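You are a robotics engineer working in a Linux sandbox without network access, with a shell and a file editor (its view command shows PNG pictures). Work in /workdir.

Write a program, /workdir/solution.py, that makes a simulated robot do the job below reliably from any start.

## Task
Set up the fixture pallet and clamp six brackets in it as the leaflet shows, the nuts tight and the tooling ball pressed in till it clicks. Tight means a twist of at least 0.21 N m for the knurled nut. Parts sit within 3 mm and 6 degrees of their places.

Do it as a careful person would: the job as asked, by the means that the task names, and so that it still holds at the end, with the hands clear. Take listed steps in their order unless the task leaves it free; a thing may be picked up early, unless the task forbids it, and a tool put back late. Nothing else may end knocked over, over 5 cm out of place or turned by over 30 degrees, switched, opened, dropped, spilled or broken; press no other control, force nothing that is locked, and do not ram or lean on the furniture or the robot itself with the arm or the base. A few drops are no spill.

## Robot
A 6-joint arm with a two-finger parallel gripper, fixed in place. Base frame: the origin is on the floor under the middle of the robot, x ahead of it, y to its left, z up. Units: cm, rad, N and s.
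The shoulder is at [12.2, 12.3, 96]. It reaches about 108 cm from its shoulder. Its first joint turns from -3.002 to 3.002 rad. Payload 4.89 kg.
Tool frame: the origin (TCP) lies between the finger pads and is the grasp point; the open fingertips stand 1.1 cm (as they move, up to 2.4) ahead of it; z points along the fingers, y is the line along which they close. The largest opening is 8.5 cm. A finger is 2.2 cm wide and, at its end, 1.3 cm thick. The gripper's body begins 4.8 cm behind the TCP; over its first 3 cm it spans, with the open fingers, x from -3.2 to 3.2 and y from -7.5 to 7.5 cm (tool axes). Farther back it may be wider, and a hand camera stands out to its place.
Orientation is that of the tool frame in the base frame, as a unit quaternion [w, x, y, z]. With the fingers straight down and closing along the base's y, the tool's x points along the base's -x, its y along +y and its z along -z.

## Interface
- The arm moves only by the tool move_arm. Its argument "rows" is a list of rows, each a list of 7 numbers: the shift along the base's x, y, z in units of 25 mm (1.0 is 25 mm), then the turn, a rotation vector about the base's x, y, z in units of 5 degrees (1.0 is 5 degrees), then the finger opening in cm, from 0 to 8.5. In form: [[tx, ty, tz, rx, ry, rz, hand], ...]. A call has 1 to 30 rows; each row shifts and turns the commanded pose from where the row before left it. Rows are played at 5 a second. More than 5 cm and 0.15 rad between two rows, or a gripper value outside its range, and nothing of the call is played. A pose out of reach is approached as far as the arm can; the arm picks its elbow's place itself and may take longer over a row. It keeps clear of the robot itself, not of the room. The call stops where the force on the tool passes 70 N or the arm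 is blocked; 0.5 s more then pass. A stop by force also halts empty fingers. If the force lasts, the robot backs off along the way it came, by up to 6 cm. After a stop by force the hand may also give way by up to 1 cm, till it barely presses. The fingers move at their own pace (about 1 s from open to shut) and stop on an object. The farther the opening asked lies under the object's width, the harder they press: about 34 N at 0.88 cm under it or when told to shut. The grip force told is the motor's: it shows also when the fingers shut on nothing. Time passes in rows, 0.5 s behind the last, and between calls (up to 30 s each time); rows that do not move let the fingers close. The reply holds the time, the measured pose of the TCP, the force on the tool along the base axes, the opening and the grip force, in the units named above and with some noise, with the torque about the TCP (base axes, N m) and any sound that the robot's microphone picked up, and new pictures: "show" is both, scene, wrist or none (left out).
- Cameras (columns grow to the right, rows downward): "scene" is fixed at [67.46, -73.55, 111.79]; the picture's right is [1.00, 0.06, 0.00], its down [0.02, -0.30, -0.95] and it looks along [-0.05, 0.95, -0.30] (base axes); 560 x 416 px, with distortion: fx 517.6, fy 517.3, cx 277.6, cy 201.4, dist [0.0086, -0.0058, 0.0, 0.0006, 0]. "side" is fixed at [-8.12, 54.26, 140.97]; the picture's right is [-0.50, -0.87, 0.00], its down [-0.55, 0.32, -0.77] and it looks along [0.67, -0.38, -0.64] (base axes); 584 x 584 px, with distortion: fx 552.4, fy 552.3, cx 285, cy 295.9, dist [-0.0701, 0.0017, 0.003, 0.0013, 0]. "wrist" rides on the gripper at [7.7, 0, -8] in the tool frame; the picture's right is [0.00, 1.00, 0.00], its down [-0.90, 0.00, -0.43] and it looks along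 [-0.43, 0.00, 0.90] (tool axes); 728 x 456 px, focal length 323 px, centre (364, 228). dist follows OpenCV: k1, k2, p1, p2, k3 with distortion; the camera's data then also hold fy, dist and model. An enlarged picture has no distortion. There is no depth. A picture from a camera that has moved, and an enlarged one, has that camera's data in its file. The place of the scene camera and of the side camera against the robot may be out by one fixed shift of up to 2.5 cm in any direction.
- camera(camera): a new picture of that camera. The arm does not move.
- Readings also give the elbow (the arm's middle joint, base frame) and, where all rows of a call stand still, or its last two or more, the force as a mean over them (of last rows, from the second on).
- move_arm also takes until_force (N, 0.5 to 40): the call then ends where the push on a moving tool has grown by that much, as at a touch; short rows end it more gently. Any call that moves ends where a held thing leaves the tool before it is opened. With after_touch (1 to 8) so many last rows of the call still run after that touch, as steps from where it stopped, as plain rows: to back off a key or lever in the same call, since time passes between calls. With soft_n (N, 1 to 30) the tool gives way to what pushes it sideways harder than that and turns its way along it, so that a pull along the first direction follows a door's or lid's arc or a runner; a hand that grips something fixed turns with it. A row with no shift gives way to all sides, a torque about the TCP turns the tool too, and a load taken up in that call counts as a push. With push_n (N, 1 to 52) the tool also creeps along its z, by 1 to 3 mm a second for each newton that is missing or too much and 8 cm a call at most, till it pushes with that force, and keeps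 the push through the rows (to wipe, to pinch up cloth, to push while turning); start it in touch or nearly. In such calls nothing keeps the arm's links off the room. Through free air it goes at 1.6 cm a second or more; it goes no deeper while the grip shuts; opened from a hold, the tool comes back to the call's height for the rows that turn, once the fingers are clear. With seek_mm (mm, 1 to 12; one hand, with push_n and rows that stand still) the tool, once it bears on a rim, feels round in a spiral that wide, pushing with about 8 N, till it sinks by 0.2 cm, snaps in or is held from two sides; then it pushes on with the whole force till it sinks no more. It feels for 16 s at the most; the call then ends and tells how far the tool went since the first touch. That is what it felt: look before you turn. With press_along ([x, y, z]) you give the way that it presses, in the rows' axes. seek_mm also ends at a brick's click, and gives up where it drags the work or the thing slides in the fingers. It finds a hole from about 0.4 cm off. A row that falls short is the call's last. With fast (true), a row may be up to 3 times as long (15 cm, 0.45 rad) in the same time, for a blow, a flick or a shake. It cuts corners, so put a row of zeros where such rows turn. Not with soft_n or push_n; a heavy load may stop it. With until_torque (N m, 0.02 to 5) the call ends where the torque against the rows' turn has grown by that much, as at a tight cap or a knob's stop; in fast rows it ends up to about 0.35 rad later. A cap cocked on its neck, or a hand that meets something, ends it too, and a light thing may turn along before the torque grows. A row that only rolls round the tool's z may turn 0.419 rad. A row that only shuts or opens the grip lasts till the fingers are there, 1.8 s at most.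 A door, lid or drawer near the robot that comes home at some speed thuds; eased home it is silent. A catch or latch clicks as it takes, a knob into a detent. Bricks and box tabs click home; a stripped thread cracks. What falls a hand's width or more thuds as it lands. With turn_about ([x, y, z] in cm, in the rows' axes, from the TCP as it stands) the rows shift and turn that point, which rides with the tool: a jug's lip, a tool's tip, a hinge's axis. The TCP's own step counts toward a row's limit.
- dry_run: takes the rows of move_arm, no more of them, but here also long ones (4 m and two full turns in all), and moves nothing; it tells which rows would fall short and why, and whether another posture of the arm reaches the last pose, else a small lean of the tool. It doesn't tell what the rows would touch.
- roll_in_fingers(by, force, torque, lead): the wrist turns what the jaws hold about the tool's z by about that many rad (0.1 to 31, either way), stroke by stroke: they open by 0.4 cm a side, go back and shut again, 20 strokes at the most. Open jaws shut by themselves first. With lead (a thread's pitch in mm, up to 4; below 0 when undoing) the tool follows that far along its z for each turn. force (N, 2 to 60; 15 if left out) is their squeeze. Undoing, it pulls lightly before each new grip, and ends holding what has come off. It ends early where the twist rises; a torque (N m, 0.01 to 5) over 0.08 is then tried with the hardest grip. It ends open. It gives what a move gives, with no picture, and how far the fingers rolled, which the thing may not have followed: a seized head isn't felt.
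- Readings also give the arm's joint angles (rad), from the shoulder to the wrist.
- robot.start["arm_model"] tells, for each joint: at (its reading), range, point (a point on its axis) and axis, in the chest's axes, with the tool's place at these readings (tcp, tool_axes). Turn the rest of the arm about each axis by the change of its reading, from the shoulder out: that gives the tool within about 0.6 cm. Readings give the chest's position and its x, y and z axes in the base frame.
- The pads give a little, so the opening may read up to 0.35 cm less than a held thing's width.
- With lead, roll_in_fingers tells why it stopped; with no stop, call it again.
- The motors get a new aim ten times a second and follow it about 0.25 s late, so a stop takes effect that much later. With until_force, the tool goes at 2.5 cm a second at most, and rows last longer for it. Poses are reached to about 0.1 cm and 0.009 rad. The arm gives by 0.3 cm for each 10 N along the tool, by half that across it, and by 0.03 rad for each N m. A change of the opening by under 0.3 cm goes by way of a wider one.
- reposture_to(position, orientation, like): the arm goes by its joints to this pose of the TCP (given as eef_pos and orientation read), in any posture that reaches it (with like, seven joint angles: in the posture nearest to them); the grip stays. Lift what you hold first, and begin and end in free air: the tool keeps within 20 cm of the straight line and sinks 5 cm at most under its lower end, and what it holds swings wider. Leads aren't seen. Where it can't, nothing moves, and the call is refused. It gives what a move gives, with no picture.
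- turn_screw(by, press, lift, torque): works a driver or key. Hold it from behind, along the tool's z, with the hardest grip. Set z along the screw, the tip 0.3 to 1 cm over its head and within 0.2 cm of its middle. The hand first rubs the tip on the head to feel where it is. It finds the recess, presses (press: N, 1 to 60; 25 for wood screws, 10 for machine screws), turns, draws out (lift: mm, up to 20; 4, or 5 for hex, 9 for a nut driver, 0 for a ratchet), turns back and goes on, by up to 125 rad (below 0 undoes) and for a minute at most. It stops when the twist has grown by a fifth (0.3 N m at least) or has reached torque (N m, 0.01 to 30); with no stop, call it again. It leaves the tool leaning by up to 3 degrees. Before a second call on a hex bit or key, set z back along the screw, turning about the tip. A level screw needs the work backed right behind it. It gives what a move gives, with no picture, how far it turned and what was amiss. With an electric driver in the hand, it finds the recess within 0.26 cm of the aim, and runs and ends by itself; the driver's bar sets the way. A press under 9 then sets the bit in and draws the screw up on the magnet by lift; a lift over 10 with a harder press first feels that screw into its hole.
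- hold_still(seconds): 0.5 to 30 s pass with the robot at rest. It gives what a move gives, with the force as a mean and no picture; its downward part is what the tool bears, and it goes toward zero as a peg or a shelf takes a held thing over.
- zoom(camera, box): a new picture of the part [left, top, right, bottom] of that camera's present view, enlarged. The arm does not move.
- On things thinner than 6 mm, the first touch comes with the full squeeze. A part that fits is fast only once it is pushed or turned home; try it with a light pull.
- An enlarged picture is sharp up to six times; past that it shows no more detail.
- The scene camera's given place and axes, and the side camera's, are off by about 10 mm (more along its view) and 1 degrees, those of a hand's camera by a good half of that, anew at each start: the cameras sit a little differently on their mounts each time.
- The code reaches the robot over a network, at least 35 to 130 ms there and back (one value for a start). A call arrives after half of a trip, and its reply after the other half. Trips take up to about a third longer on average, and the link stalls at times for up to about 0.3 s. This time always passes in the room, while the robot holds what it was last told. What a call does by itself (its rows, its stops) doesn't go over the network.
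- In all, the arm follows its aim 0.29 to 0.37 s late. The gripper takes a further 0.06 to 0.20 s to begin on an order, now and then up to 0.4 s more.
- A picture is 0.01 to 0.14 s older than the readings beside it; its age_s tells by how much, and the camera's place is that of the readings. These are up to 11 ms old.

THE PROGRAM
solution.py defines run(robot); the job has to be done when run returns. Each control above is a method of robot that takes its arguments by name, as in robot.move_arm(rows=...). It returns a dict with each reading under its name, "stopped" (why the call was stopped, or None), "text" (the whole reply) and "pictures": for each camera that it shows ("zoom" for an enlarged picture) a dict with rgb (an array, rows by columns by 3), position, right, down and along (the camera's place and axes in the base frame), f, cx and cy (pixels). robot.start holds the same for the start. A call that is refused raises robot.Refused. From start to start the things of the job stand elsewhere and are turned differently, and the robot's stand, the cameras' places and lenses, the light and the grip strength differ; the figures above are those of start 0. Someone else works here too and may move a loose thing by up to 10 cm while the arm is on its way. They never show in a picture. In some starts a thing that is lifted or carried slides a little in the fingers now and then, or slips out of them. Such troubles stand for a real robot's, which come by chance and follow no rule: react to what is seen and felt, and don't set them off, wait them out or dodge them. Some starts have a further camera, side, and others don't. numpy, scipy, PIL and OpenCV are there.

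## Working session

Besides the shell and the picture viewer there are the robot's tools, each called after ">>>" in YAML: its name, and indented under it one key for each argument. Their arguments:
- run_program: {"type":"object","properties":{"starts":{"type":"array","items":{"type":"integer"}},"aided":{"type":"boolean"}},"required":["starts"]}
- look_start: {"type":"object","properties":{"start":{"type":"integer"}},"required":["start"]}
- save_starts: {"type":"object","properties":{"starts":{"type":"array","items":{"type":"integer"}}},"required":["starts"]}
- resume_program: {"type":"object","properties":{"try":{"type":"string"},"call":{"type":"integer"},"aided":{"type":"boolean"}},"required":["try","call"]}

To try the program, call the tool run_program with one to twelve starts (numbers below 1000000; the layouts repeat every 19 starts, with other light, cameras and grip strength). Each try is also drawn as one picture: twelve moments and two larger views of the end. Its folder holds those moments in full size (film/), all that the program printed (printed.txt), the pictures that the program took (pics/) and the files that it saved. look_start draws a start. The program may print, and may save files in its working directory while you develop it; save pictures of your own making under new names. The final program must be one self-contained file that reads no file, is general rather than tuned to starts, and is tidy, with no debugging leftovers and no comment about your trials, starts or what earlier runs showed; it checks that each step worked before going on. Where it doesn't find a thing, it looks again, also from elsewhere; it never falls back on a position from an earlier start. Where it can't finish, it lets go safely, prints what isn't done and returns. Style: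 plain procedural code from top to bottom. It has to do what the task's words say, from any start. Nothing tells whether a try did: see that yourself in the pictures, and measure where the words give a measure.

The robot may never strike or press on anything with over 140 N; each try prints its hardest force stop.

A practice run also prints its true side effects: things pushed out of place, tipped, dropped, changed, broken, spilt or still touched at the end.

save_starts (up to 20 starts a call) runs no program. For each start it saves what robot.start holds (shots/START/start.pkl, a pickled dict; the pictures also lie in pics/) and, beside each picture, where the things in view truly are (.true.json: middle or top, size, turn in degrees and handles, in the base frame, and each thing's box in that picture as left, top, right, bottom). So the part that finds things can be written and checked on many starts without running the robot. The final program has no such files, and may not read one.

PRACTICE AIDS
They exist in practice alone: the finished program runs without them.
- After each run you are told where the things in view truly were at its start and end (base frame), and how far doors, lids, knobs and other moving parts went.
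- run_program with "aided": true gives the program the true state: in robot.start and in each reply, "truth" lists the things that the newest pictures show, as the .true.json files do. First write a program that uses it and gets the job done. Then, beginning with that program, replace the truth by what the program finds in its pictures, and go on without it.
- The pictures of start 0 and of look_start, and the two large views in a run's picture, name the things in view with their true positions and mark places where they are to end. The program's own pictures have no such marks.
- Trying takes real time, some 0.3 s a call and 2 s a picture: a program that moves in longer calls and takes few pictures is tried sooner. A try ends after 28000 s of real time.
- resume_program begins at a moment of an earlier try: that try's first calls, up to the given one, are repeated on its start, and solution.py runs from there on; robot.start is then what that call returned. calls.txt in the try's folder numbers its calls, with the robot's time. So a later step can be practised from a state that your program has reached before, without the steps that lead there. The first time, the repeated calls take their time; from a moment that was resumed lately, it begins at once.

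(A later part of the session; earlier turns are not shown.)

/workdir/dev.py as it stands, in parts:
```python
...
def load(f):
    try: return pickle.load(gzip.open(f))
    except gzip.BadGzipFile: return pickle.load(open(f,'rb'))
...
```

View /tmp/v30/h1.png

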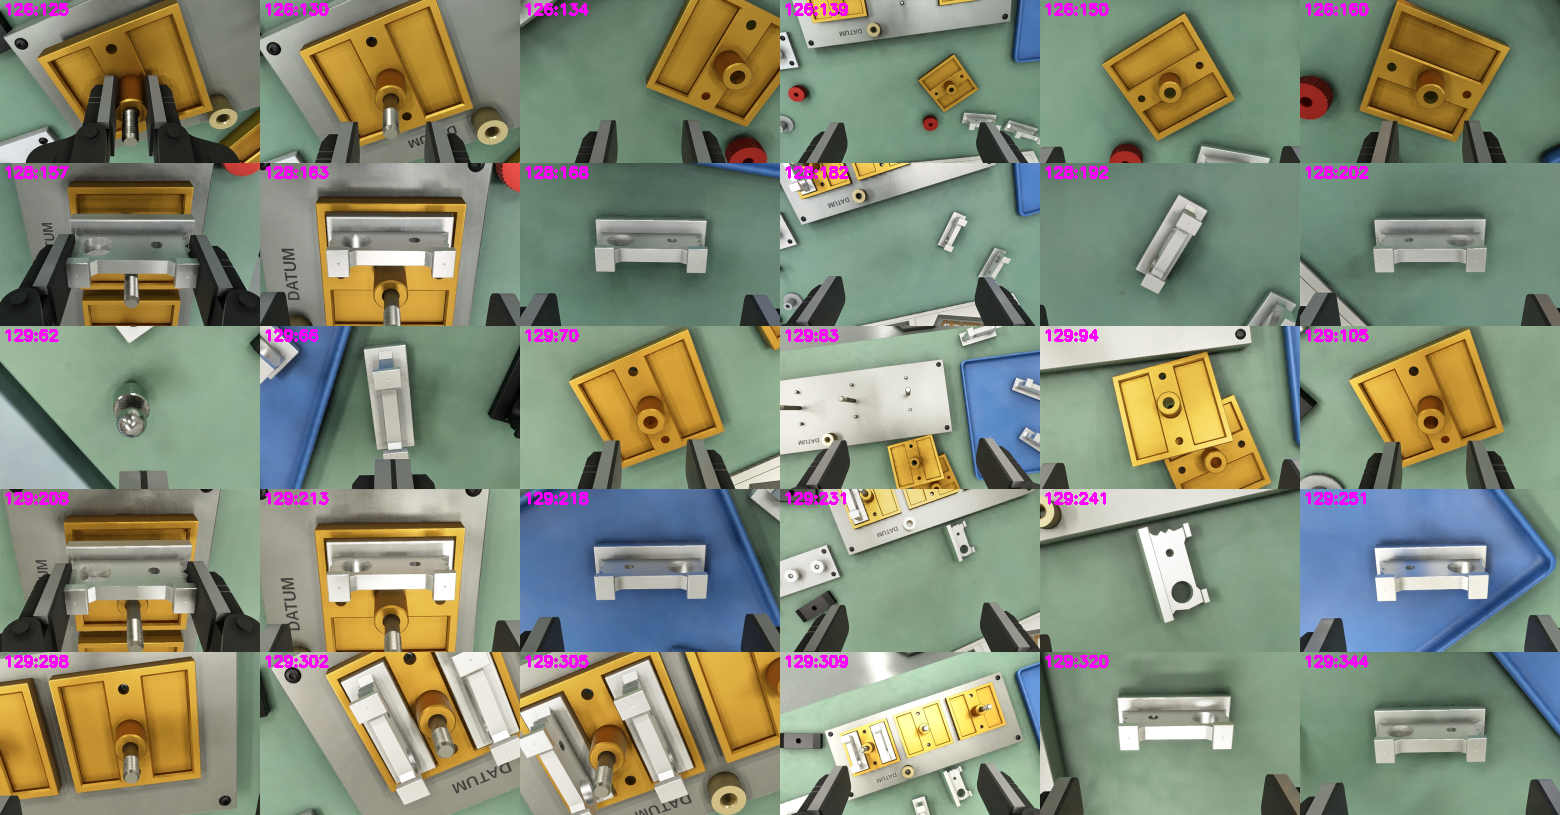

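View /tmp/v30/h2.png

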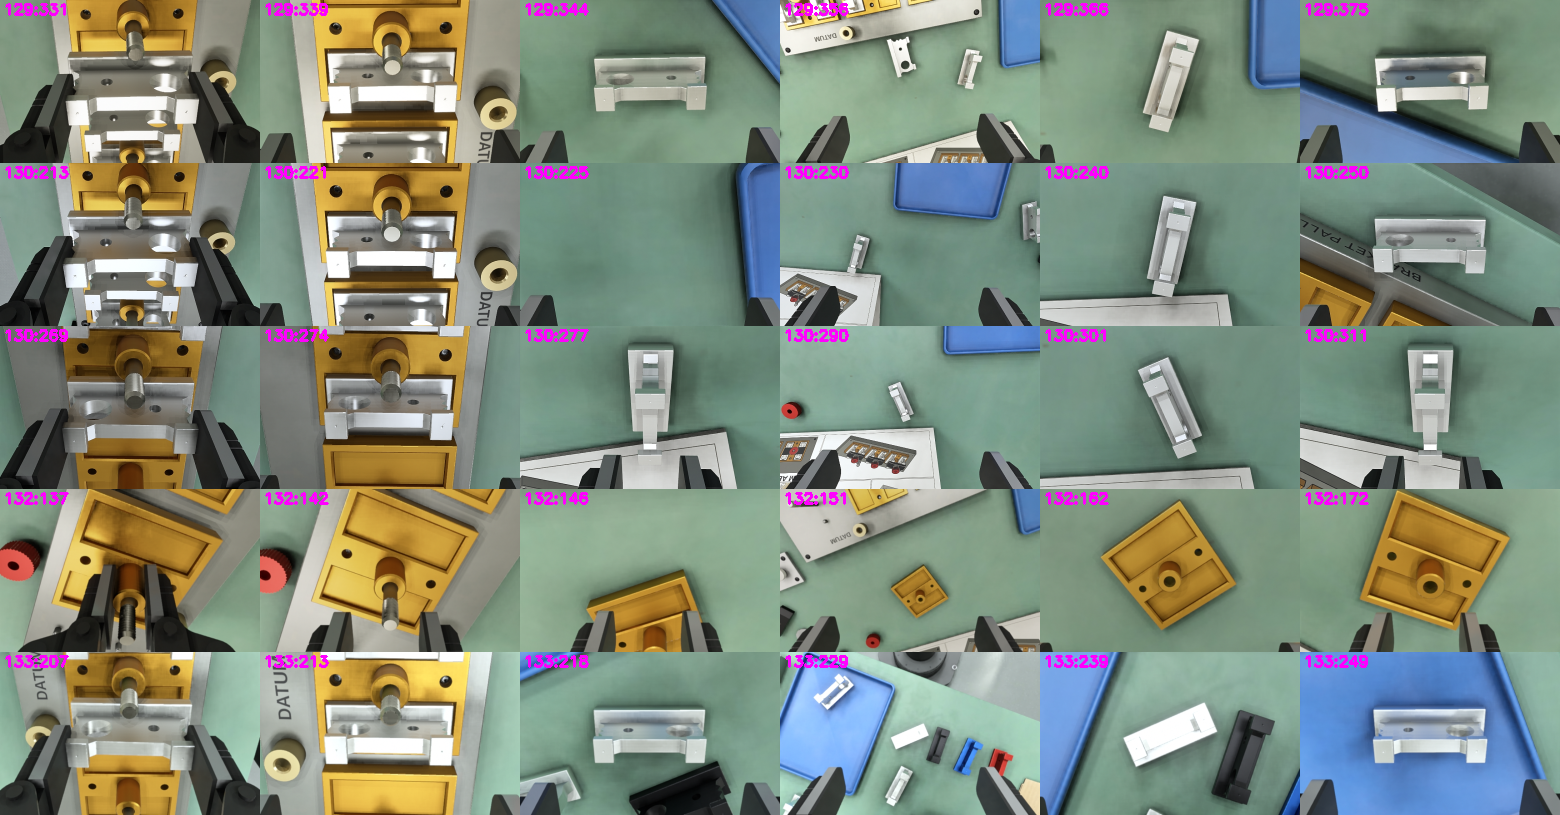

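```bash
cd /workdir && md5sum solution.py
```

```text
51e27f74dac227d2fe99453932b39cfc  solution.py
```

>>> run_program:
  starts: [500000,500004,500005,500006,500007,500008,500009,500010,500011,500013,700000,700001]

```text
start 500000: the program ran to its end; ended at 1306 s after 522 calls; force stops 0; side effects: none; picture: runs/031_start500000/film.png
truly, at the start (base frame, cm): twin nest middle [64.9, 51.8, 75.7], turned 62.0 degrees; pallet bracket middle [40.6, 55.5, 76.2], turned 17.0 degrees; pallet bracket middle [35.3, 63.3, 75.8], turned -19.0 degrees; strap clamp middle [83.0, 4.5, 74.6], turned 10.0 degrees; thick washer middle [83.1, 20.9, 76.0], turned -45.0 degrees; twin nest middle [77.1, 48.0, 75.7], turned -43.0 degrees; pallet bracket middle [52.0, 78.9, 75.8], turned -79.0 degrees; pallet bracket middle [58.8, 66.5, 75.8], turned -87.0 degrees; strap clamp middle [73.5, 12.2, 74.6], turned 115.0 degrees; thick washer middle [86.6, 17.3, 76.0], turned -45.0 degrees; twin nest middle [85.9, 33.8, 75.7], turned -49.0 degrees; pallet bracket middle [47.6, 62.3, 76.2], turned 4.0 degrees; pallet bracket middle [38.3, 41.7, 75.8], turned -126.0 degrees; strap clamp middle [91.1, 22.9, 74.6], turned 148.0 degrees; thick washer middle [90.2, 13.8, 76.0], turned -45.0 degrees; knurled nut middle [107.6, 30.1, 74.9], turned -40.0 degrees
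truly, at the end (base frame, cm): twin nest middle [61.7, 31.3, 77.9], turned -45.0 degrees; pallet bracket middle [66.8, 26.3, 78.8], turned -45.0 degrees; pallet bracket middle [53.2, 39.9, 78.8], turned -45.0 degrees; strap clamp middle [55.0, 38.1, 80.6], turned -46.0 degrees; thick washer middle [61.7, 31.3, 81.5], turned 5.0 degrees; twin nest middle [54.9, 38.1, 77.9], turned -45.0 degrees; pallet bracket middle [60.1, 33.0, 78.8], turned -45.0 degrees; pallet bracket middle [56.6, 36.5, 78.8], turned -45.0 degrees; strap clamp middle [61.7, 31.3, 80.6], turned 135.0 degrees; thick washer middle [54.9, 38.1, 81.5], turned 10.0 degrees; twin nest middle [68.5, 24.6, 77.9], turned -45.0 degrees; pallet bracket middle [63.5, 29.6, 78.8], turned -45.0 degrees; pallet bracket middle [70.3, 22.9, 78.8], turned -45.0 degrees; strap clamp middle [68.5, 24.6, 80.6], turned 135.0 degrees; thick washer middle [68.5, 24.5, 81.5], turned 8.0 degrees; knurled nut middle [68.5, 24.6, 82.7], turned -46.0 degrees
All parts are fitted, tight and checked.

start 500004: the program ran to its end; ended at 1531 s after 684 calls; force stops 0; side effects: none; picture: runs/031_start500004/film.png
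truly, at the start (base frame, cm): twin nest middle [58.6, 34.2, 75.7], turned 135.0 degrees; pallet bracket middle [29.7, 47.9, 75.8], turned 128.0 degrees; pallet bracket middle [33.3, 27.7, 76.2], turned 109.0 degrees; strap clamp middle [68.6, -12.5, 74.6], turned 57.0 degrees; thick washer middle [76.0, -0.4, 76.0], turned -45.0 degrees; twin nest middle [66.2, 21.0, 75.7], turned -26.0 degrees; pallet bracket middle [44.6, 31.9, 76.2], turned 158.0 degrees; pallet bracket middle [23.9, 40.2, 75.8], turned 111.0 degrees; strap clamp middle [86.5, -13.9, 74.6], turned -73.0 degrees; thick washer middle [79.5, -3.9, 76.0], turned -45.0 degrees; twin nest middle [80.3, 14.6, 75.7], turned 117.0 degrees; pallet bracket middle [48.2, 53.9, 75.8], turned 47.0 degrees; pallet bracket middle [50.1, 44.6, 75.8], turned 128.0 degrees; strap clamp middle [75.7, -18.5, 74.6], turned -165.0 degrees; thick washer middle [83.1, -7.4, 76.0], turned -45.0 degrees; knurled nut middle [59.4, -7.9, 74.9], turned 163.0 degrees
truly, at the end (base frame, cm): twin nest middle [47.9, 16.9, 77.9], turned 135.0 degrees; pallet bracket middle [46.1, 18.6, 78.8], turned -45.0 degrees; pallet bracket middle [52.9, 11.8, 78.8], turned -45.0 degrees; strap clamp middle [47.9, 17.0, 80.6], turned 135.0 degrees; thick washer middle [47.9, 16.9, 81.5], turned 7.0 degrees; twin nest middle [61.4, 3.3, 77.9], turned -45.0 degrees; pallet bracket middle [49.6, 15.3, 78.8], turned -45.0 degrees; pallet bracket middle [59.7, 5.0, 78.8], turned -45.0 degrees; strap clamp middle [54.7, 10.2, 80.6], turned 135.0 degrees; thick washer middle [54.6, 10.1, 81.5], turned 9.0 degrees; twin nest middle [54.7, 10.1, 77.9], turned 135.0 degrees; pallet bracket middle [63.1, 1.6, 78.8], turned -45.0 degrees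; pallet bracket middle [56.4, 8.5, 78.8], turned -45.0 degrees; strap clamp middle [61.5, 3.4, 80.6], turned 135.0 degrees; thick washer middle [61.5, 3.3, 81.5], turned 18.0 degrees; knurled nut middle [61.4, 3.3, 82.7], turned -30.0 degrees
All parts are fitted, tight and checked.

start 500005: the program ran to its end; ended at 1243 s after 521 calls; force stops 0; side effects: none; picture: runs/031_start500005/film.png
truly, at the start (base frame, cm): twin nest middle [63.1, 40.8, 75.7], turned 61.0 degrees; pallet bracket middle [31.8, 53.8, 75.8], turned -147.0 degrees; pallet bracket middle [44.4, 65.5, 75.8], turned -109.0 degrees; strap clamp middle [73.4, 6.1, 74.6], turned -4.0 degrees; thick washer middle [79.5, 10.3, 76.0], turned -45.0 degrees; twin nest middle [70.7, 29.7, 75.7], turned -31.0 degrees; pallet bracket middle [38.2, 40.9, 76.2], turned 127.0 degrees; pallet bracket middle [59.3, 52.8, 75.8], turned -84.0 degrees; strap clamp middle [75.9, 21.0, 74.6], turned 78.0 degrees; thick washer middle [83.1, 6.7, 76.0], turned -45.0 degrees; twin nest middle [85.9, 25.1, 75.7], turned 142.0 degrees; pallet bracket middle [24.5, 46.5, 75.8], turned -106.0 degrees; pallet bracket middle [46.0, 46.5, 76.2], turned -120.0 degrees; strap clamp middle [81.9, -6.9, 74.6], turned 166.0 degrees; thick washer middle [86.6, 3.2, 76.0], turned -45.0 degrees; knurled nut middle [94.9, 5.3, 74.9], turned 29.0 degrees
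truly, at the end (base frame, cm): twin nest middle [51.4, 27.5, 77.9], turned -45.0 degrees; pallet bracket middle [53.1, 25.8, 78.8], turned -45.0 degrees; pallet bracket middle [49.7, 29.2, 78.8], turned -44.0 degrees; strap clamp middle [51.5, 27.5, 80.6], turned -45.0 degrees; thick washer middle [51.4, 27.5, 81.5], turned 11.0 degrees; twin nest middle [65.0, 13.9, 77.9], turned -45.0 degrees; pallet bracket middle [56.4, 22.4, 78.8], turned -45.0 degrees; pallet bracket middle [59.9, 19.0, 78.8], turned -45.0 degrees; strap clamp middle [58.2, 20.8, 80.6], turned -45.0 degrees; thick washer middle [58.2, 20.7, 81.5], turned 7.0 degrees; twin nest middle [58.2, 20.7, 77.9], turned 135.0 degrees; pallet bracket middle [66.7, 12.2, 78.8], turned -45.0 degrees; pallet bracket middle [63.3, 15.6, 78.8], turned -45.0 degrees; strap clamp middle [65.0, 14.0, 80.6], turned 135.0 degrees; thick washer middle [64.9, 13.9, 81.5], turned 6.0 degrees; knurled nut middle [58.2, 20.7, 82.7], turned -88.0 degrees
All parts are fitted, tight and checked.

start 500006: the program ran to its end; ended at 1407 s after 612 calls; force stops 0; side effects: none; picture: runs/031_start500006/film.png
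truly, at the start (base frame, cm): twin nest middle [64.7, 57.3, 75.7], turned -47.0 degrees; pallet bracket middle [38.3, 42.0, 75.8], turned -122.0 degrees; pallet bracket middle [46.0, 35.5, 75.8], turned -165.0 degrees; strap clamp middle [58.9, 21.0, 74.6], turned -53.0 degrees; thick washer middle [79.5, 24.4, 76.0], turned -45.0 degrees; twin nest middle [72.7, 47.7, 75.7], turned -44.0 degrees; pallet bracket middle [38.4, 57.6, 76.2], turned -54.0 degrees; pallet bracket middle [23.1, 59.7, 75.8], turned 153.0 degrees; strap clamp middle [86.7, 8.3, 74.6], turned 59.0 degrees; thick washer middle [83.1, 20.9, 76.0], turned -45.0 degrees; twin nest middle [99.2, 28.2, 75.7], turned -32.0 degrees; pallet bracket middle [59.7, 66.3, 75.8], turned -132.0 degrees; pallet bracket middle [36.8, 72.2, 75.8], turned -173.0 degrees; strap clamp middle [71.9, 16.1, 74.6], turned -159.0 degrees; thick washer middle [86.6, 17.3, 76.0], turned -45.0 degrees; knurled nut middle [83.2, 49.3, 74.9], turned 174.0 degrees
truly, at the end (base frame, cm): twin nest middle [58.2, 34.8, 77.9], turned -45.0 degrees; pallet bracket middle [63.4, 29.8, 78.8], turned -45.0 degrees; pallet bracket middle [53.1, 40.0, 78.8], turned -45.0 degrees; strap clamp middle [65.0, 28.2, 80.6], turned -45.0 degrees; thick washer middle [58.2, 34.8, 81.5], turned 7.0 degrees; twin nest middle [51.4, 41.7, 77.9], turned -45.0 degrees; pallet bracket middle [59.9, 33.2, 78.8], turned -45.0 degrees; pallet bracket middle [56.5, 36.5, 78.8], turned -45.0 degrees; strap clamp middle [58.1, 34.9, 80.6], turned -45.0 degrees; thick washer middle [65.0, 28.1, 81.5], turned 5.0 degrees; twin nest middle [65.0, 28.1, 77.9], turned -45.0 degrees; pallet bracket middle [66.8, 26.4, 78.8], turned -45.0 degrees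; pallet bracket middle [49.8, 43.4, 78.8], turned -45.0 degrees; strap clamp middle [51.5, 41.7, 80.6], turned 135.0 degrees; thick washer middle [51.4, 41.6, 81.5], turned 14.0 degrees; knurled nut middle [65.0, 28.1, 82.7], turned 19.0 degrees
All parts are fitted, tight and checked.

start 500007: the program ran to its end; ended at 1382 s after 605 calls; force stops 0; side effects: none; picture: runs/031_start500007/film.png
truly, at the start (base frame, cm): twin nest middle [62.2, 47.7, 75.7], turned 138.0 degrees; pallet bracket middle [39.7, 55.6, 76.2], turned 127.0 degrees; pallet bracket middle [34.5, 64.2, 75.8], turned -98.0 degrees; strap clamp middle [70.6, 10.0, 74.6], turned 41.0 degrees; thick washer middle [79.5, 17.3, 76.0], turned -45.0 degrees; twin nest middle [73.2, 42.4, 75.7], turned -60.0 degrees; pallet bracket middle [63.3, 56.7, 75.8], turned 45.0 degrees; pallet bracket middle [55.1, 63.5, 75.8], turned -170.0 degrees; strap clamp middle [75.7, 5.6, 74.6], turned 37.0 degrees; thick washer middle [83.1, 13.8, 76.0], turned -45.0 degrees; twin nest middle [107.0, 32.0, 75.7], turned -94.0 degrees; pallet bracket middle [36.7, 46.5, 76.2], turned 31.0 degrees; pallet bracket middle [41.6, 31.6, 75.8], turned 34.0 degrees; strap clamp middle [79.5, 31.4, 74.6], turned 5.0 degrees; thick washer middle [86.6, 10.3, 76.0], turned -45.0 degrees; knurled nut middle [83.9, 23.3, 74.9], turned -26.0 degrees
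truly, at the end (base frame, cm): twin nest middle [51.4, 34.6, 77.9], turned 135.0 degrees; pallet bracket middle [56.5, 29.5, 78.8], turned -45.0 degrees; pallet bracket middle [63.2, 22.7, 78.8], turned -45.0 degrees; strap clamp middle [65.0, 21.0, 80.6], turned -45.0 degrees; thick washer middle [58.2, 27.7, 81.5], turned 7.0 degrees; twin nest middle [58.2, 27.8, 77.9], turned -45.0 degrees; pallet bracket middle [49.7, 36.3, 78.8], turned -45.0 degrees; pallet bracket middle [59.9, 26.1, 78.8], turned -45.0 degrees; strap clamp middle [58.2, 27.8, 80.6], turned -45.0 degrees; thick washer middle [51.4, 34.6, 81.5], turned 13.0 degrees; twin nest middle [65.0, 21.0, 77.9], turned -45.0 degrees; pallet bracket middle [53.0, 32.8, 78.8], turned -45.0 degrees; pallet bracket middle [66.7, 19.4, 78.8], turned -45.0 degrees; strap clamp middle [51.5, 34.6, 80.6], turned -45.0 degrees; thick washer middle [64.9, 20.9, 81.5], turned 8.0 degrees; knurled nut middle [58.2, 27.8, 82.7], turned -173.0 degrees
All parts are fitted, tight and checked.

start 500008: the program ran to its end; ended at 1309 s after 563 calls; force stops 0; side effects: none; picture: runs/031_start500008/film.png
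truly, at the start (base frame, cm): twin nest middle [64.3, 56.1, 75.7], turned 121.0 degrees; pallet bracket middle [35.4, 59.4, 76.2], turned -50.0 degrees; pallet bracket middle [31.3, 66.5, 75.8], turned 158.0 degrees; strap clamp middle [73.7, 14.4, 74.6], turned 11.0 degrees; thick washer middle [79.5, 24.4, 76.0], turned -45.0 degrees; twin nest middle [72.3, 46.7, 75.7], turned -58.0 degrees; pallet bracket middle [54.7, 72.0, 75.8], turned -166.0 degrees; pallet bracket middle [41.9, 80.3, 75.8], turned -6.0 degrees; strap clamp middle [78.8, 5.3, 74.6], turned -27.0 degrees; thick washer middle [83.1, 20.9, 76.0], turned -45.0 degrees; twin nest middle [82.7, 36.8, 75.7], turned 34.0 degrees; pallet bracket middle [36.2, 45.1, 75.8], turned 44.0 degrees; pallet bracket middle [25.6, 62.4, 75.8], turned 49.0 degrees; strap clamp middle [85.3, 10.4, 74.6], turned 2.0 degrees; thick washer middle [86.6, 17.3, 76.0], turned -45.0 degrees; knurled nut middle [62.6, 44.7, 74.9], turned -118.0 degrees
truly, at the end (base frame, cm): twin nest middle [58.2, 34.9, 77.9], turned 135.0 degrees; pallet bracket middle [59.9, 33.2, 78.8], turned -45.0 degrees; pallet bracket middle [56.5, 36.5, 78.8], turned -45.0 degrees; strap clamp middle [51.4, 41.7, 80.6], turned -45.0 degrees; thick washer middle [58.2, 34.8, 81.5], turned 10.0 degrees; twin nest middle [65.0, 28.1, 77.9], turned -45.0 degrees; pallet bracket middle [63.2, 29.8, 78.8], turned -45.0 degrees; pallet bracket middle [49.7, 43.4, 78.8], turned -45.0 degrees; strap clamp middle [65.0, 28.1, 80.6], turned -45.0 degrees; thick washer middle [65.0, 28.1, 81.5], turned 6.0 degrees; twin nest middle [51.4, 41.7, 77.9], turned 135.0 degrees; pallet bracket middle [66.6, 26.4, 78.8], turned -45.0 degrees; pallet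 bracket middle [53.1, 40.0, 78.8], turned -45.0 degrees; strap clamp middle [58.1, 34.9, 80.6], turned -45.0 degrees; thick washer middle [51.4, 41.7, 81.5], turned 8.0 degrees; knurled nut middle [51.4, 41.6, 82.7], turned 82.0 degrees
All parts are fitted, tight and checked.

start 500009: the program ran to its end; ended at 1427 s after 584 calls; force stops 0; side effects: none; picture: runs/031_start500009/film.png
truly, at the start (base frame, cm): twin nest middle [57.1, 59.4, 75.7], turned -145.0 degrees; pallet bracket middle [53.6, 71.3, 75.8], turned 144.0 degrees; pallet bracket middle [45.3, 54.9, 75.8], turned 134.0 degrees; strap clamp middle [58.0, 22.8, 74.6], turned -43.0 degrees; thick washer middle [76.0, 27.9, 76.0], turned -45.0 degrees; twin nest middle [67.3, 52.7, 75.7], turned -43.0 degrees; pallet bracket middle [35.1, 59.6, 76.2], turned -45.0 degrees; pallet bracket middle [25.5, 68.7, 75.8], turned 130.0 degrees; strap clamp middle [72.0, 17.9, 74.6], turned 66.0 degrees; thick washer middle [79.5, 24.4, 76.0], turned -45.0 degrees; twin nest middle [74.3, 41.8, 75.7], turned -57.0 degrees; pallet bracket middle [33.1, 75.1, 75.8], turned -41.0 degrees; pallet bracket middle [26.1, 57.9, 75.8], turned -138.0 degrees; strap clamp middle [75.1, 11.6, 74.6], turned 43.0 degrees; thick washer middle [83.1, 20.9, 76.0], turned -45.0 degrees; knurled nut middle [81.5, 36.1, 74.9], turned -27.0 degrees
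truly, at the end (base frame, cm): twin nest middle [54.7, 38.4, 77.9], turned 135.0 degrees; pallet bracket middle [46.2, 46.8, 78.8], turned -45.0 degrees; pallet bracket middle [56.4, 36.7, 78.8], turned -45.0 degrees; strap clamp middle [61.4, 31.6, 80.6], turned -45.0 degrees; thick washer middle [54.6, 38.4, 81.5], turned -8.0 degrees; twin nest middle [61.5, 31.6, 77.9], turned -45.0 degrees; pallet bracket middle [49.6, 43.5, 78.8], turned -45.0 degrees; pallet bracket middle [63.2, 29.9, 78.8], turned -45.0 degrees; strap clamp middle [47.8, 45.1, 80.6], turned -45.0 degrees; thick washer middle [47.8, 45.1, 81.5], turned 9.0 degrees; twin nest middle [47.9, 45.2, 77.9], turned -45.0 degrees; pallet bracket middle [53.0, 40.1, 78.8], turned -45.0 degrees; pallet bracket middle [59.8, 33.3, 78.8], turned -45.0 degrees; strap clamp middle [54.7, 38.4, 80.6], turned -45.0 degrees; thick washer middle [61.4, 31.6, 81.5], turned -48.0 degrees; knurled nut middle [47.9, 45.2, 82.7], turned -163.0 degrees
All parts are fitted, tight and checked.

start 500010: the program ran to its end; ended at 1290 s after 521 calls; force stops 0; side effects: none; picture: runs/031_start500010/film.png
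truly, at the start (base frame, cm): twin nest middle [51.5, 53.2, 75.7], turned -115.0 degrees; pallet bracket middle [23.6, 50.7, 75.8], turned 23.0 degrees; pallet bracket middle [35.1, 64.6, 76.2], turned 124.0 degrees; strap clamp middle [64.8, 16.1, 74.6], turned -171.0 degrees; thick washer middle [72.5, 24.4, 76.0], turned -45.0 degrees; twin nest middle [66.2, 47.4, 75.7], turned 52.0 degrees; pallet bracket middle [27.6, 57.3, 76.2], turned -88.0 degrees; pallet bracket middle [52.9, 66.1, 75.8], turned 91.0 degrees; strap clamp middle [80.0, 26.7, 74.6], turned -88.0 degrees; thick washer middle [76.0, 20.9, 76.0], turned -45.0 degrees; twin nest middle [76.8, 39.2, 75.7], turned 135.0 degrees; pallet bracket middle [35.4, 52.3, 76.2], turned -42.0 degrees; pallet bracket middle [41.4, 59.3, 76.2], turned -133.0 degrees; strap clamp middle [74.3, 9.7, 74.6], turned -136.0 degrees; thick washer middle [79.5, 17.3, 76.0], turned -45.0 degrees; knurled nut middle [87.3, 23.0, 74.9], turned 31.0 degrees
truly, at the end (base frame, cm): twin nest middle [51.1, 34.8, 77.9], turned -45.0 degrees; pallet bracket middle [56.3, 29.8, 78.8], turned -45.0 degrees; pallet bracket middle [46.1, 39.9, 78.8], turned -45.0 degrees; strap clamp middle [44.3, 41.6, 80.6], turned 135.0 degrees; thick washer middle [51.1, 34.9, 81.5], turned 9.0 degrees; twin nest middle [44.4, 41.6, 77.9], turned 135.0 degrees; pallet bracket middle [52.8, 33.1, 78.8], turned -45.0 degrees; pallet bracket middle [49.5, 36.6, 78.8], turned -45.0 degrees; strap clamp middle [58.0, 28.1, 80.6], turned 135.0 degrees; thick washer middle [57.9, 28.0, 81.5], turned 2.0 degrees; twin nest middle [57.9, 28.1, 77.9], turned 135.0 degrees; pallet bracket middle [42.7, 43.3, 78.8], turned -45.0 degrees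; pallet bracket middle [59.6, 26.4, 78.8], turned -45.0 degrees; strap clamp middle [51.1, 34.9, 80.6], turned 135.0 degrees; thick washer middle [44.4, 41.7, 81.5], turned 13.0 degrees; knurled nut middle [44.3, 41.7, 82.7], turned -110.0 degrees
All parts are fitted, tight and checked.

start 500011: the program ran to its end; ended at 1373 s after 599 calls; force stops 0; side effects: none; picture: runs/031_start500011/film.png
truly, at the start (base frame, cm): twin nest middle [53.0, 46.2, 75.7], turned -37.0 degrees; pallet bracket middle [28.0, 65.0, 75.8], turned 97.0 degrees; pallet bracket middle [32.8, 46.7, 76.2], turned 61.0 degrees; strap clamp middle [65.0, 11.9, 74.6], turned 33.0 degrees; thick washer middle [72.5, 17.3, 76.0], turned -45.0 degrees; twin nest middle [65.4, 39.4, 75.7], turned 154.0 degrees; pallet bracket middle [18.1, 53.4, 75.8], turned 121.0 degrees; pallet bracket middle [38.8, 69.1, 75.8], turned -142.0 degrees; strap clamp middle [69.5, 7.4, 74.6], turned 45.0 degrees; thick washer middle [76.0, 13.8, 76.0], turned -45.0 degrees; twin nest middle [78.2, 30.1, 75.7], turned 7.0 degrees; pallet bracket middle [46.0, 62.8, 75.8], turned -57.0 degrees; pallet bracket middle [52.0, 58.8, 75.8], turned -150.0 degrees; strap clamp middle [72.4, -0.3, 74.6], turned 151.0 degrees; thick washer middle [79.6, 10.2, 76.0], turned -43.0 degrees; knurled nut middle [92.7, 24.5, 74.9], turned 23.0 degrees
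truly, at the end (base frame, cm): twin nest middle [44.4, 34.6, 77.9], turned -45.0 degrees; pallet bracket middle [49.4, 29.5, 78.8], turned -45.0 degrees; pallet bracket middle [59.6, 19.3, 78.8], turned -45.0 degrees; strap clamp middle [57.9, 20.9, 80.6], turned -45.0 degrees; thick washer middle [51.1, 27.8, 81.5], turned 9.0 degrees; twin nest middle [57.9, 21.0, 77.9], turned 135.0 degrees; pallet bracket middle [52.8, 26.1, 78.8], turned -45.0 degrees; pallet bracket middle [56.2, 22.7, 78.8], turned -45.0 degrees; strap clamp middle [51.2, 27.8, 80.6], turned -45.0 degrees; thick washer middle [58.0, 21.0, 81.5], turned 5.0 degrees; twin nest middle [51.1, 27.8, 77.9], turned -45.0 degrees; pallet bracket middle [46.1, 32.9, 78.8], turned -45.0 degrees; pallet bracket middle [42.6, 36.3, 78.8], turned -45.0 degrees; strap clamp middle [44.4, 34.5, 80.6], turned 135.0 degrees; thick washer middle [44.3, 34.5, 81.5], turned 9.0 degrees; knurled nut middle [44.3, 34.6, 82.7], turned -104.0 degrees
All parts are fitted, tight and checked.

start 500013: the program ran to its end; ended at 1401 s after 555 calls; force stops 0; side effects: none; picture: runs/031_start500013/film.png
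truly, at the start (base frame, cm): twin nest middle [59.0, 61.6, 75.7], turned 117.0 degrees; pallet bracket middle [37.5, 51.4, 76.2], turned 149.0 degrees; pallet bracket middle [28.3, 57.5, 75.8], turned 35.0 degrees; strap clamp middle [71.3, 10.0, 74.6], turned 45.0 degrees; thick washer middle [79.5, 17.3, 76.0], turned -45.0 degrees; twin nest middle [65.5, 43.8, 75.7], turned -146.0 degrees; pallet bracket middle [53.0, 70.7, 75.8], turned 150.0 degrees; pallet bracket middle [69.7, 53.2, 75.8], turned 51.0 degrees; strap clamp middle [75.9, 6.6, 74.6], turned 43.0 degrees; thick washer middle [83.0, 13.8, 76.0], turned -46.0 degrees; twin nest middle [75.3, 32.1, 75.7], turned -111.0 degrees; pallet bracket middle [45.3, 28.9, 75.8], turned -114.0 degrees; pallet bracket middle [46.9, 52.5, 76.2], turned -132.0 degrees; strap clamp middle [89.8, 32.2, 74.6], turned -101.0 degrees; thick washer middle [86.6, 10.3, 76.0], turned -45.0 degrees; knurled nut middle [97.0, 29.4, 74.9], turned -156.0 degrees
truly, at the end (base frame, cm): twin nest middle [51.4, 34.6, 77.9], turned 135.0 degrees; pallet bracket middle [63.3, 22.7, 78.8], turned -45.0 degrees; pallet bracket middle [49.7, 36.3, 78.8], turned -45.0 degrees; strap clamp middle [64.9, 21.0, 80.6], turned -45.0 degrees; thick washer middle [58.1, 27.8, 81.5], turned 9.0 degrees; twin nest middle [58.2, 27.8, 77.9], turned 135.0 degrees; pallet bracket middle [59.9, 26.1, 78.8], turned -45.0 degrees; pallet bracket middle [53.1, 33.0, 78.8], turned -45.0 degrees; strap clamp middle [58.2, 27.9, 80.6], turned -45.0 degrees; thick washer middle [65.0, 21.0, 81.5], turned 14.0 degrees; twin nest middle [65.0, 21.0, 77.9], turned -45.0 degrees; pallet bracket middle [56.5, 29.6, 78.8], turned -45.0 degrees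; pallet bracket middle [66.7, 19.3, 78.8], turned -45.0 degrees; strap clamp middle [51.4, 34.6, 80.6], turned 135.0 degrees; thick washer middle [51.4, 34.5, 81.5], turned 9.0 degrees; knurled nut middle [65.0, 21.0, 82.7], turned 72.0 degrees
All parts are fitted, tight and checked.

start 700000: the program ran to its end; ended at 1472 s after 637 calls; force stops 0; side effects: none; picture: runs/031_start700000/film.png
truly, at the start (base frame, cm): twin nest middle [64.7, 57.3, 75.7], turned -47.0 degrees; pallet bracket middle [38.3, 42.0, 75.8], turned -122.0 degrees; pallet bracket middle [46.0, 35.5, 75.8], turned -165.0 degrees; strap clamp middle [58.9, 21.0, 74.6], turned -53.0 degrees; thick washer middle [79.5, 24.4, 76.0], turned -45.0 degrees; twin nest middle [72.7, 47.7, 75.7], turned -44.0 degrees; pallet bracket middle [38.4, 57.6, 76.2], turned -54.0 degrees; pallet bracket middle [23.1, 59.7, 75.8], turned 153.0 degrees; strap clamp middle [86.7, 8.3, 74.6], turned 59.0 degrees; thick washer middle [83.1, 20.9, 76.0], turned -45.0 degrees; twin nest middle [99.2, 28.2, 75.7], turned -32.0 degrees; pallet bracket middle [59.7, 66.3, 75.8], turned -132.0 degrees; pallet bracket middle [36.8, 72.2, 75.8], turned -173.0 degrees; strap clamp middle [71.9, 16.1, 74.6], turned -159.0 degrees; thick washer middle [86.6, 17.3, 76.0], turned -45.0 degrees; knurled nut middle [83.2, 49.3, 74.9], turned 174.0 degrees
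truly, at the end (base frame, cm): twin nest middle [58.2, 34.9, 77.9], turned -45.0 degrees; pallet bracket middle [63.3, 29.8, 78.8], turned -45.0 degrees; pallet bracket middle [53.0, 40.0, 78.8], turned -45.0 degrees; strap clamp middle [64.9, 28.1, 80.6], turned -45.0 degrees; thick washer middle [58.2, 34.8, 81.5], turned 9.0 degrees; twin nest middle [51.4, 41.7, 77.9], turned -45.0 degrees; pallet bracket middle [59.9, 33.2, 78.8], turned -45.0 degrees; pallet bracket middle [56.4, 36.6, 78.8], turned -45.0 degrees; strap clamp middle [58.1, 34.9, 80.6], turned -45.0 degrees; thick washer middle [65.0, 28.1, 81.5], turned 6.0 degrees; twin nest middle [65.0, 28.1, 77.9], turned -45.0 degrees; pallet bracket middle [66.7, 26.4, 78.8], turned -45.0 degrees; pallet bracket middle [49.6, 43.4, 78.8], turned -45.0 degrees; strap clamp middle [51.4, 41.6, 80.6], turned 135.0 degrees; thick washer middle [51.4, 41.7, 81.5], turned 12.0 degrees; knurled nut middle [65.0, 28.1, 82.7], turned 11.0 degrees
All parts are fitted, tight and checked.

start 700001: the program ran to its end; ended at 1300 s after 543 calls; force stops 0; side effects: none; picture: runs/031_start700001/film.png
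truly, at the start (base frame, cm): twin nest middle [62.2, 47.7, 75.7], turned 138.0 degrees; pallet bracket middle [39.7, 55.6, 76.2], turned 127.0 degrees; pallet bracket middle [34.5, 64.2, 75.8], turned -98.0 degrees; strap clamp middle [70.6, 10.0, 74.6], turned 41.0 degrees; thick washer middle [79.5, 17.3, 76.0], turned -45.0 degrees; twin nest middle [73.2, 42.4, 75.7], turned -60.0 degrees; pallet bracket middle [63.3, 56.7, 75.8], turned 45.0 degrees; pallet bracket middle [55.1, 63.5, 75.8], turned -170.0 degrees; strap clamp middle [75.7, 5.6, 74.6], turned 37.0 degrees; thick washer middle [83.1, 13.8, 76.0], turned -45.0 degrees; twin nest middle [107.0, 32.0, 75.7], turned -94.0 degrees; pallet bracket middle [36.7, 46.5, 76.2], turned 31.0 degrees; pallet bracket middle [41.6, 31.6, 75.8], turned 34.0 degrees; strap clamp middle [79.5, 31.4, 74.6], turned 5.0 degrees; thick washer middle [86.6, 10.3, 76.0], turned -45.0 degrees; knurled nut middle [83.9, 23.3, 74.9], turned -26.0 degrees
truly, at the end (base frame, cm): twin nest middle [51.4, 34.6, 77.9], turned 135.0 degrees; pallet bracket middle [56.5, 29.5, 78.8], turned -45.0 degrees; pallet bracket middle [53.1, 32.9, 78.8], turned -45.0 degrees; strap clamp middle [65.1, 21.0, 80.6], turned -45.0 degrees; thick washer middle [51.4, 34.6, 81.5], turned 9.0 degrees; twin nest middle [58.2, 27.8, 77.9], turned -45.0 degrees; pallet bracket middle [49.8, 36.3, 78.8], turned -45.0 degrees; pallet bracket middle [59.9, 26.1, 78.8], turned -45.0 degrees; strap clamp middle [58.1, 27.8, 80.6], turned -45.0 degrees; thick washer middle [58.2, 27.7, 81.5], turned 7.0 degrees; twin nest middle [65.0, 21.0, 77.9], turned -45.0 degrees; pallet bracket middle [63.3, 22.7, 78.8], turned -45.0 degrees; pallet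 bracket middle [66.7, 19.3, 78.8], turned -45.0 degrees; strap clamp middle [51.4, 34.7, 80.6], turned -45.0 degrees; thick washer middle [65.0, 21.0, 81.5], turned 7.0 degrees; knurled nut middle [58.2, 27.8, 82.7], turned -174.0 degrees
All parts are fitted, tight and checked.
```

```bash
cd /workdir && python3 - <<'E'
import cv2,glob,os,json,numpy as np
ims=[];balls=[];rows=[]
for d in sorted(glob.glob('runs/031_start*')):
    s=d.split('start')[1]
    f=cv2.imread(d+'/film.png')
    c=f[600:830,760:1280].copy()
    cv2.putText(c,s,(5,20),0,0.7,(0,0,255),2)
    ims.append(c)
    files=sorted(glob.glob(d+'/pics/*zoom.png'))
    b=cv2.resize(cv2.imread(files[-1]),(360,225),interpolation=cv2.INTER_AREA); cv2.putText(b,s,(5,20),0,0.7,(0,0,255),2)
    balls.append(b)
    files=files[5:]
    nums=[int(os.path.basename(f).split('_')[0]) for f in files]
    wide=[json.load(open(f[:-3]+'json'))['f']<560 for f in files]
    k=0;ev=[]
    while k<len(files):
        if all(wide[k:k+3]) and len(wide[k:k+3])==3: ev.append(k); k+=3
        else: k+=1
    print(s,[(nums[k],nums[k]-nums[k-1]) for k in ev])
    for i in ev:
        r=[]
        for k in (i-3,i-2,i-1,i,i+3,i+6):
            im=cv2.resize(cv2.imread(files[min(k,len(files)-1)]),(240,150),interpolation=cv2.INTER_AREA)
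            cv2.putText(im,f'{s}:{nums[min(k,len(files)-1)]}',(3,14),0,0.5,(255,0,255),2); r.append(im)
        rows.append(np.hstack(r))
cv2.imwrite('/tmp/v30/ends.png',np.vstack([np.hstack(ims[i:i+3]) for i in range(0,12,3)]))
cv2.imwrite('/tmp/v30/balls.png',np.vstack([np.hstack(balls[i:i+4]) for i in range(0,12,4)]))
cv2.imwrite('/tmp/v30/h1.png',np.vstack(rows))
E
md5sum solution.py runs/031_start500000/solution.py runs/030_start122/solution.py
```

```text
500000 []
500004 [(232, 5)]
500005 []
500006 [(162, 12)]
500007 [(313, 5)]
500008 []
500009 [(188, 18), (284, 9)]
500010 []
500011 [(135, 13)]
500013 [(85, 4)]
700000 [(322, 4)]
700001 []
51e27f74dac227d2fe99453932b39cfc  solution.py
51e27f74dac227d2fe99453932b39cfc  runs/031_start500000/solution.py
51e27f74dac227d2fe99453932b39cfc  runs/030_start122/solution.py
```

View /tmp/v30/ends.png

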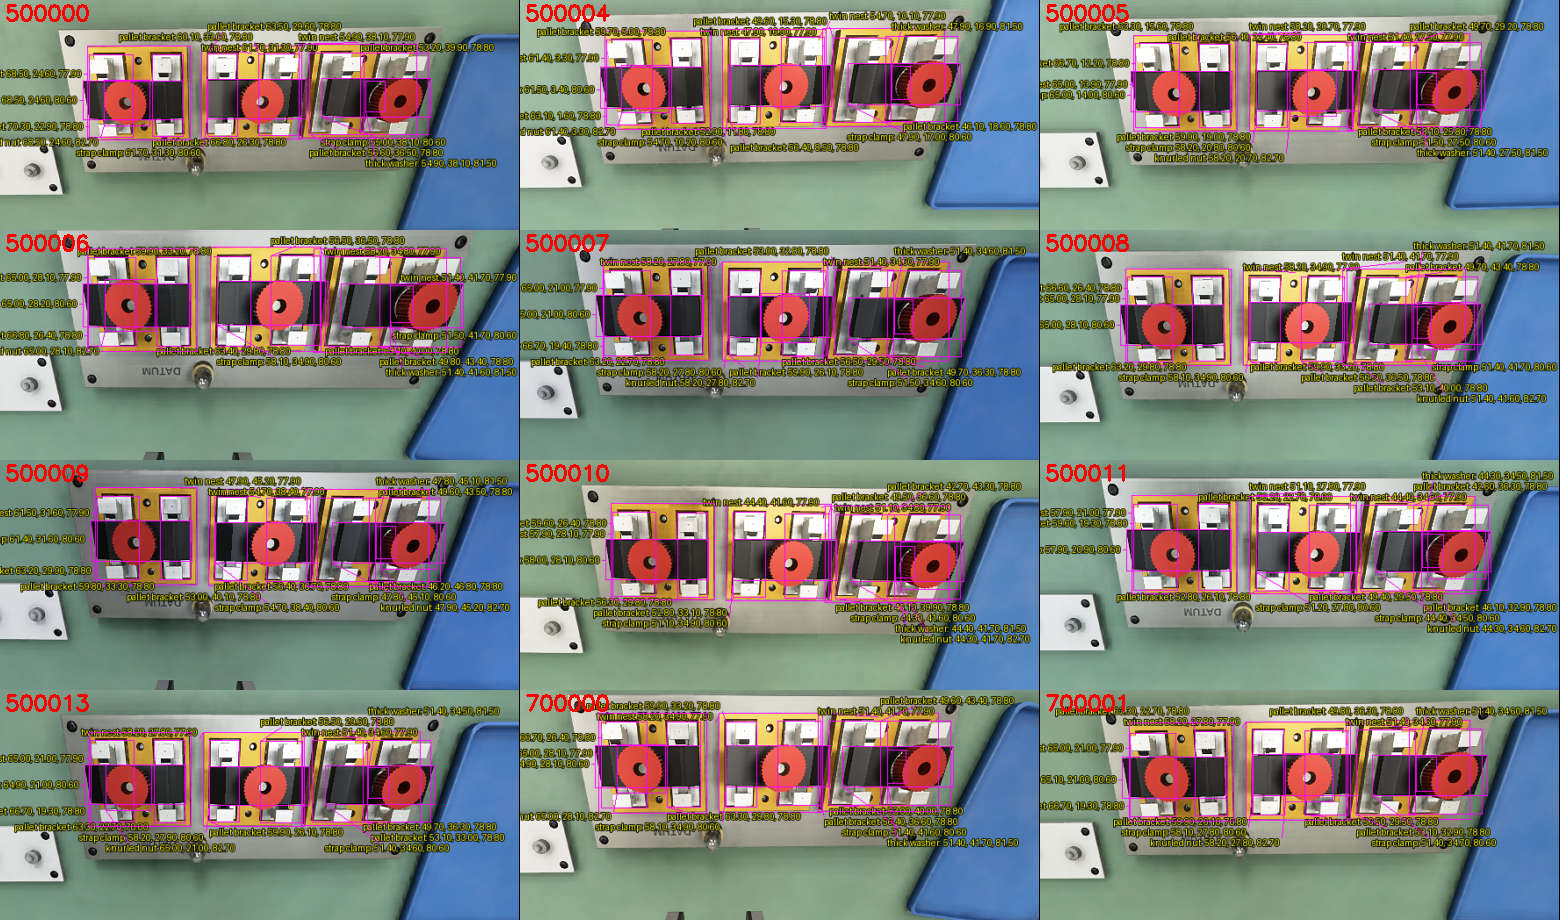

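View /tmp/v30/balls.png

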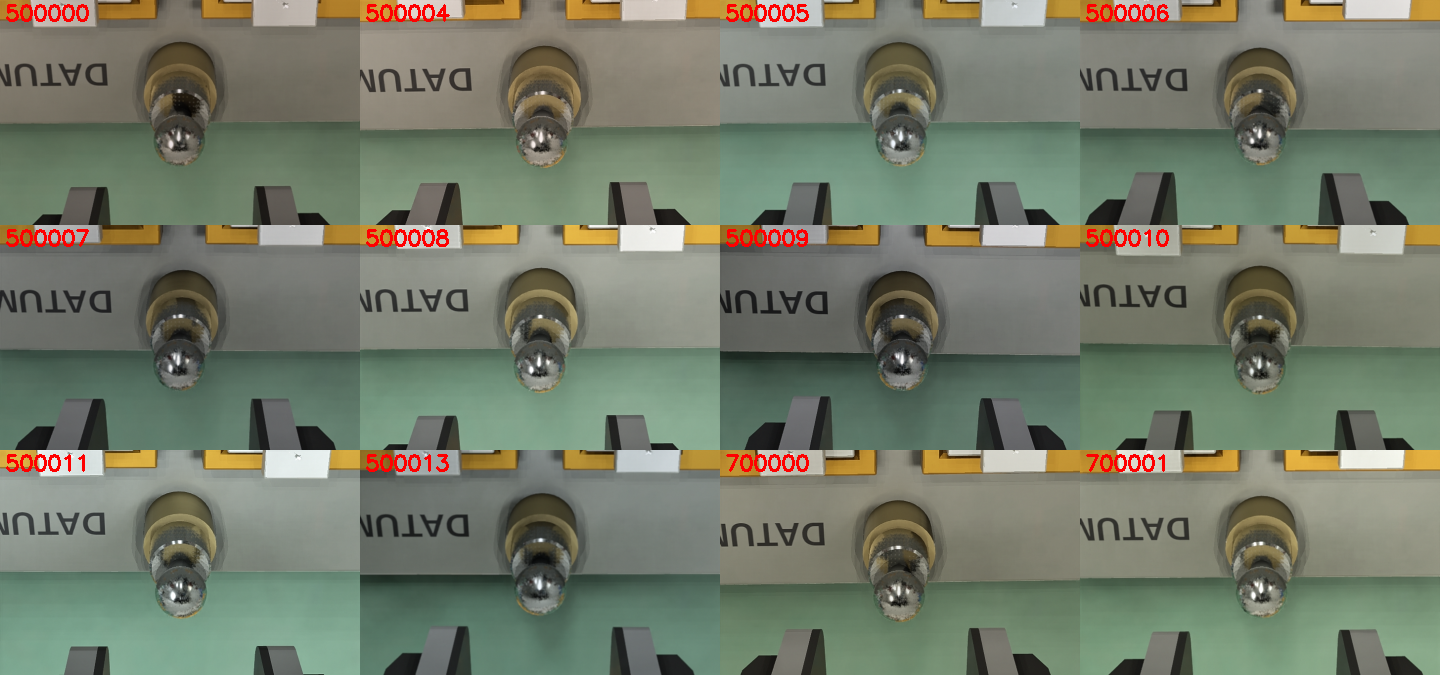

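View /tmp/v30/h1.png

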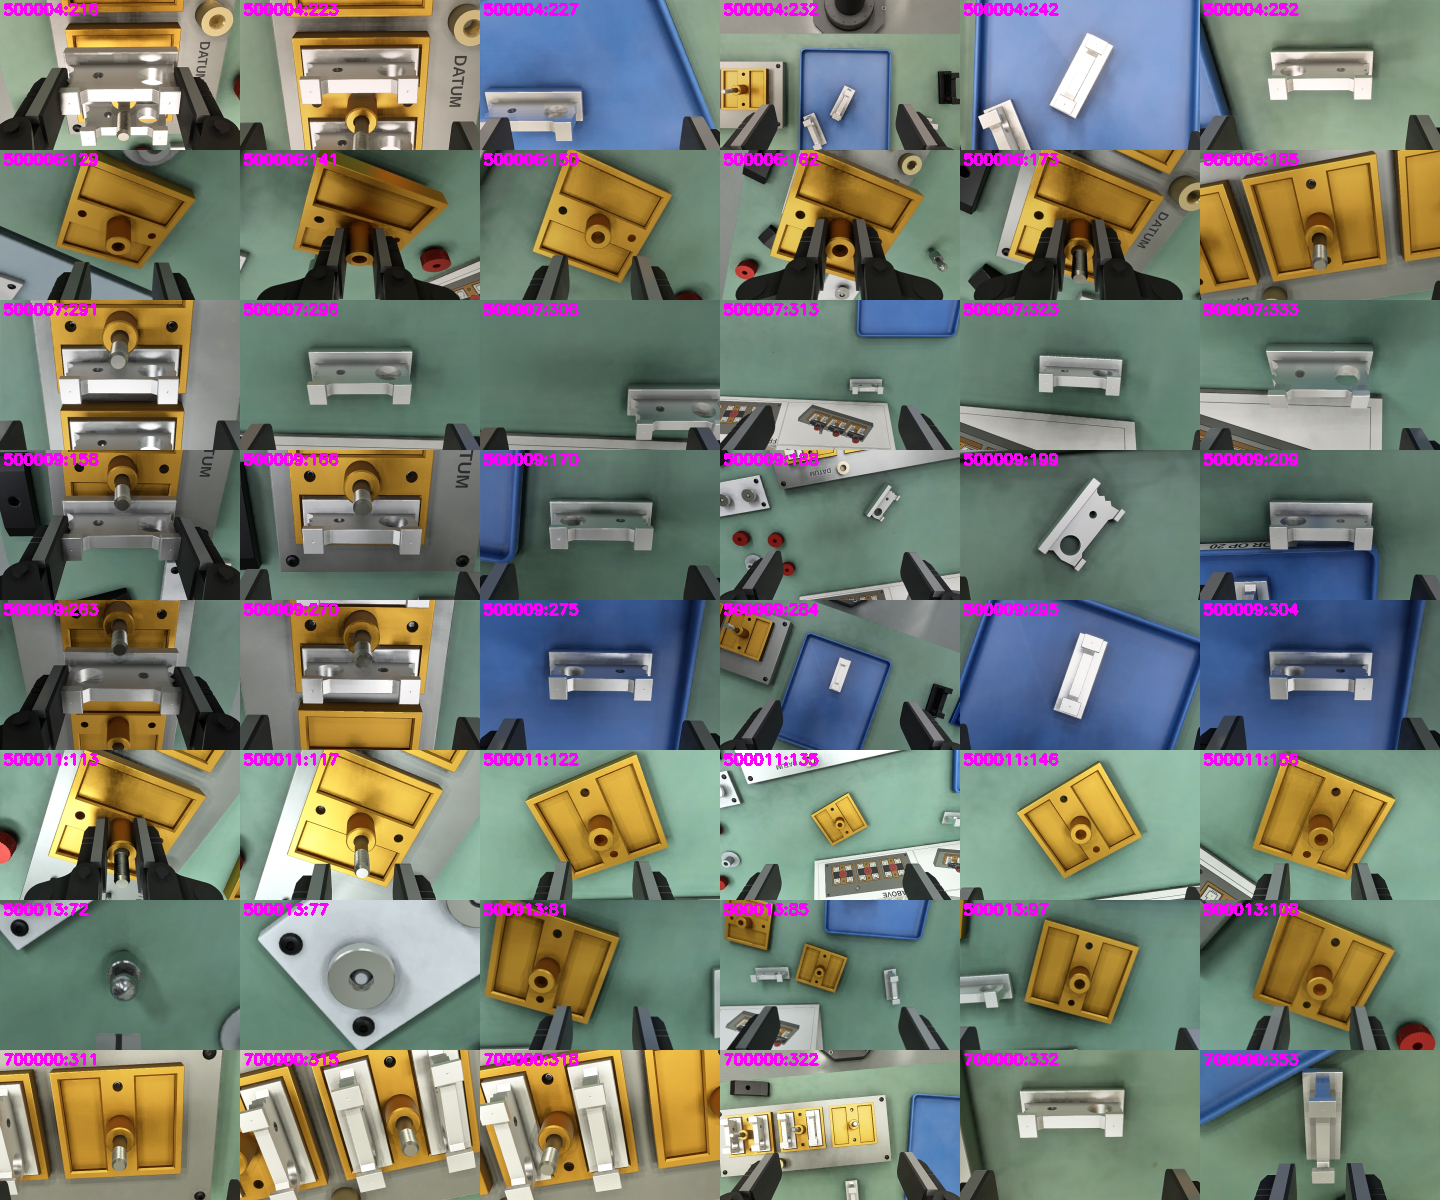

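```bash
cd /workdir && python3 - <<'E'
import cv2,glob,os,json,numpy as np
rows=[]
for d,a,b in (('031_start500007',286,350),('031_start700000',280,345),('030_start129',268,330)):
    files=[f for f in sorted(glob.glob(f'runs/{d}/pics/*zoom.png')) if a<=int(os.path.basename(f).split('_')[0])<=b][:12]
    r=[]
    for f in files:
        im=cv2.resize(cv2.imread(f),(240,150),interpolation=cv2.INTER_AREA)
        cv2.putText(im,d.split('start')[1]+':'+os.path.basename(f)[:3],(3,14),0,0.5,(255,0,255),2); r.append(im)
    r+= [np.zeros((150,240,3),np.uint8)]*(12-len(r))
    rows+=[np.hstack(r[:6]),np.hstack(r[6:])]
cv2.imwrite('/tmp/v30/h2.png',np.vstack(rows))
E
```

```text
(no output)
```

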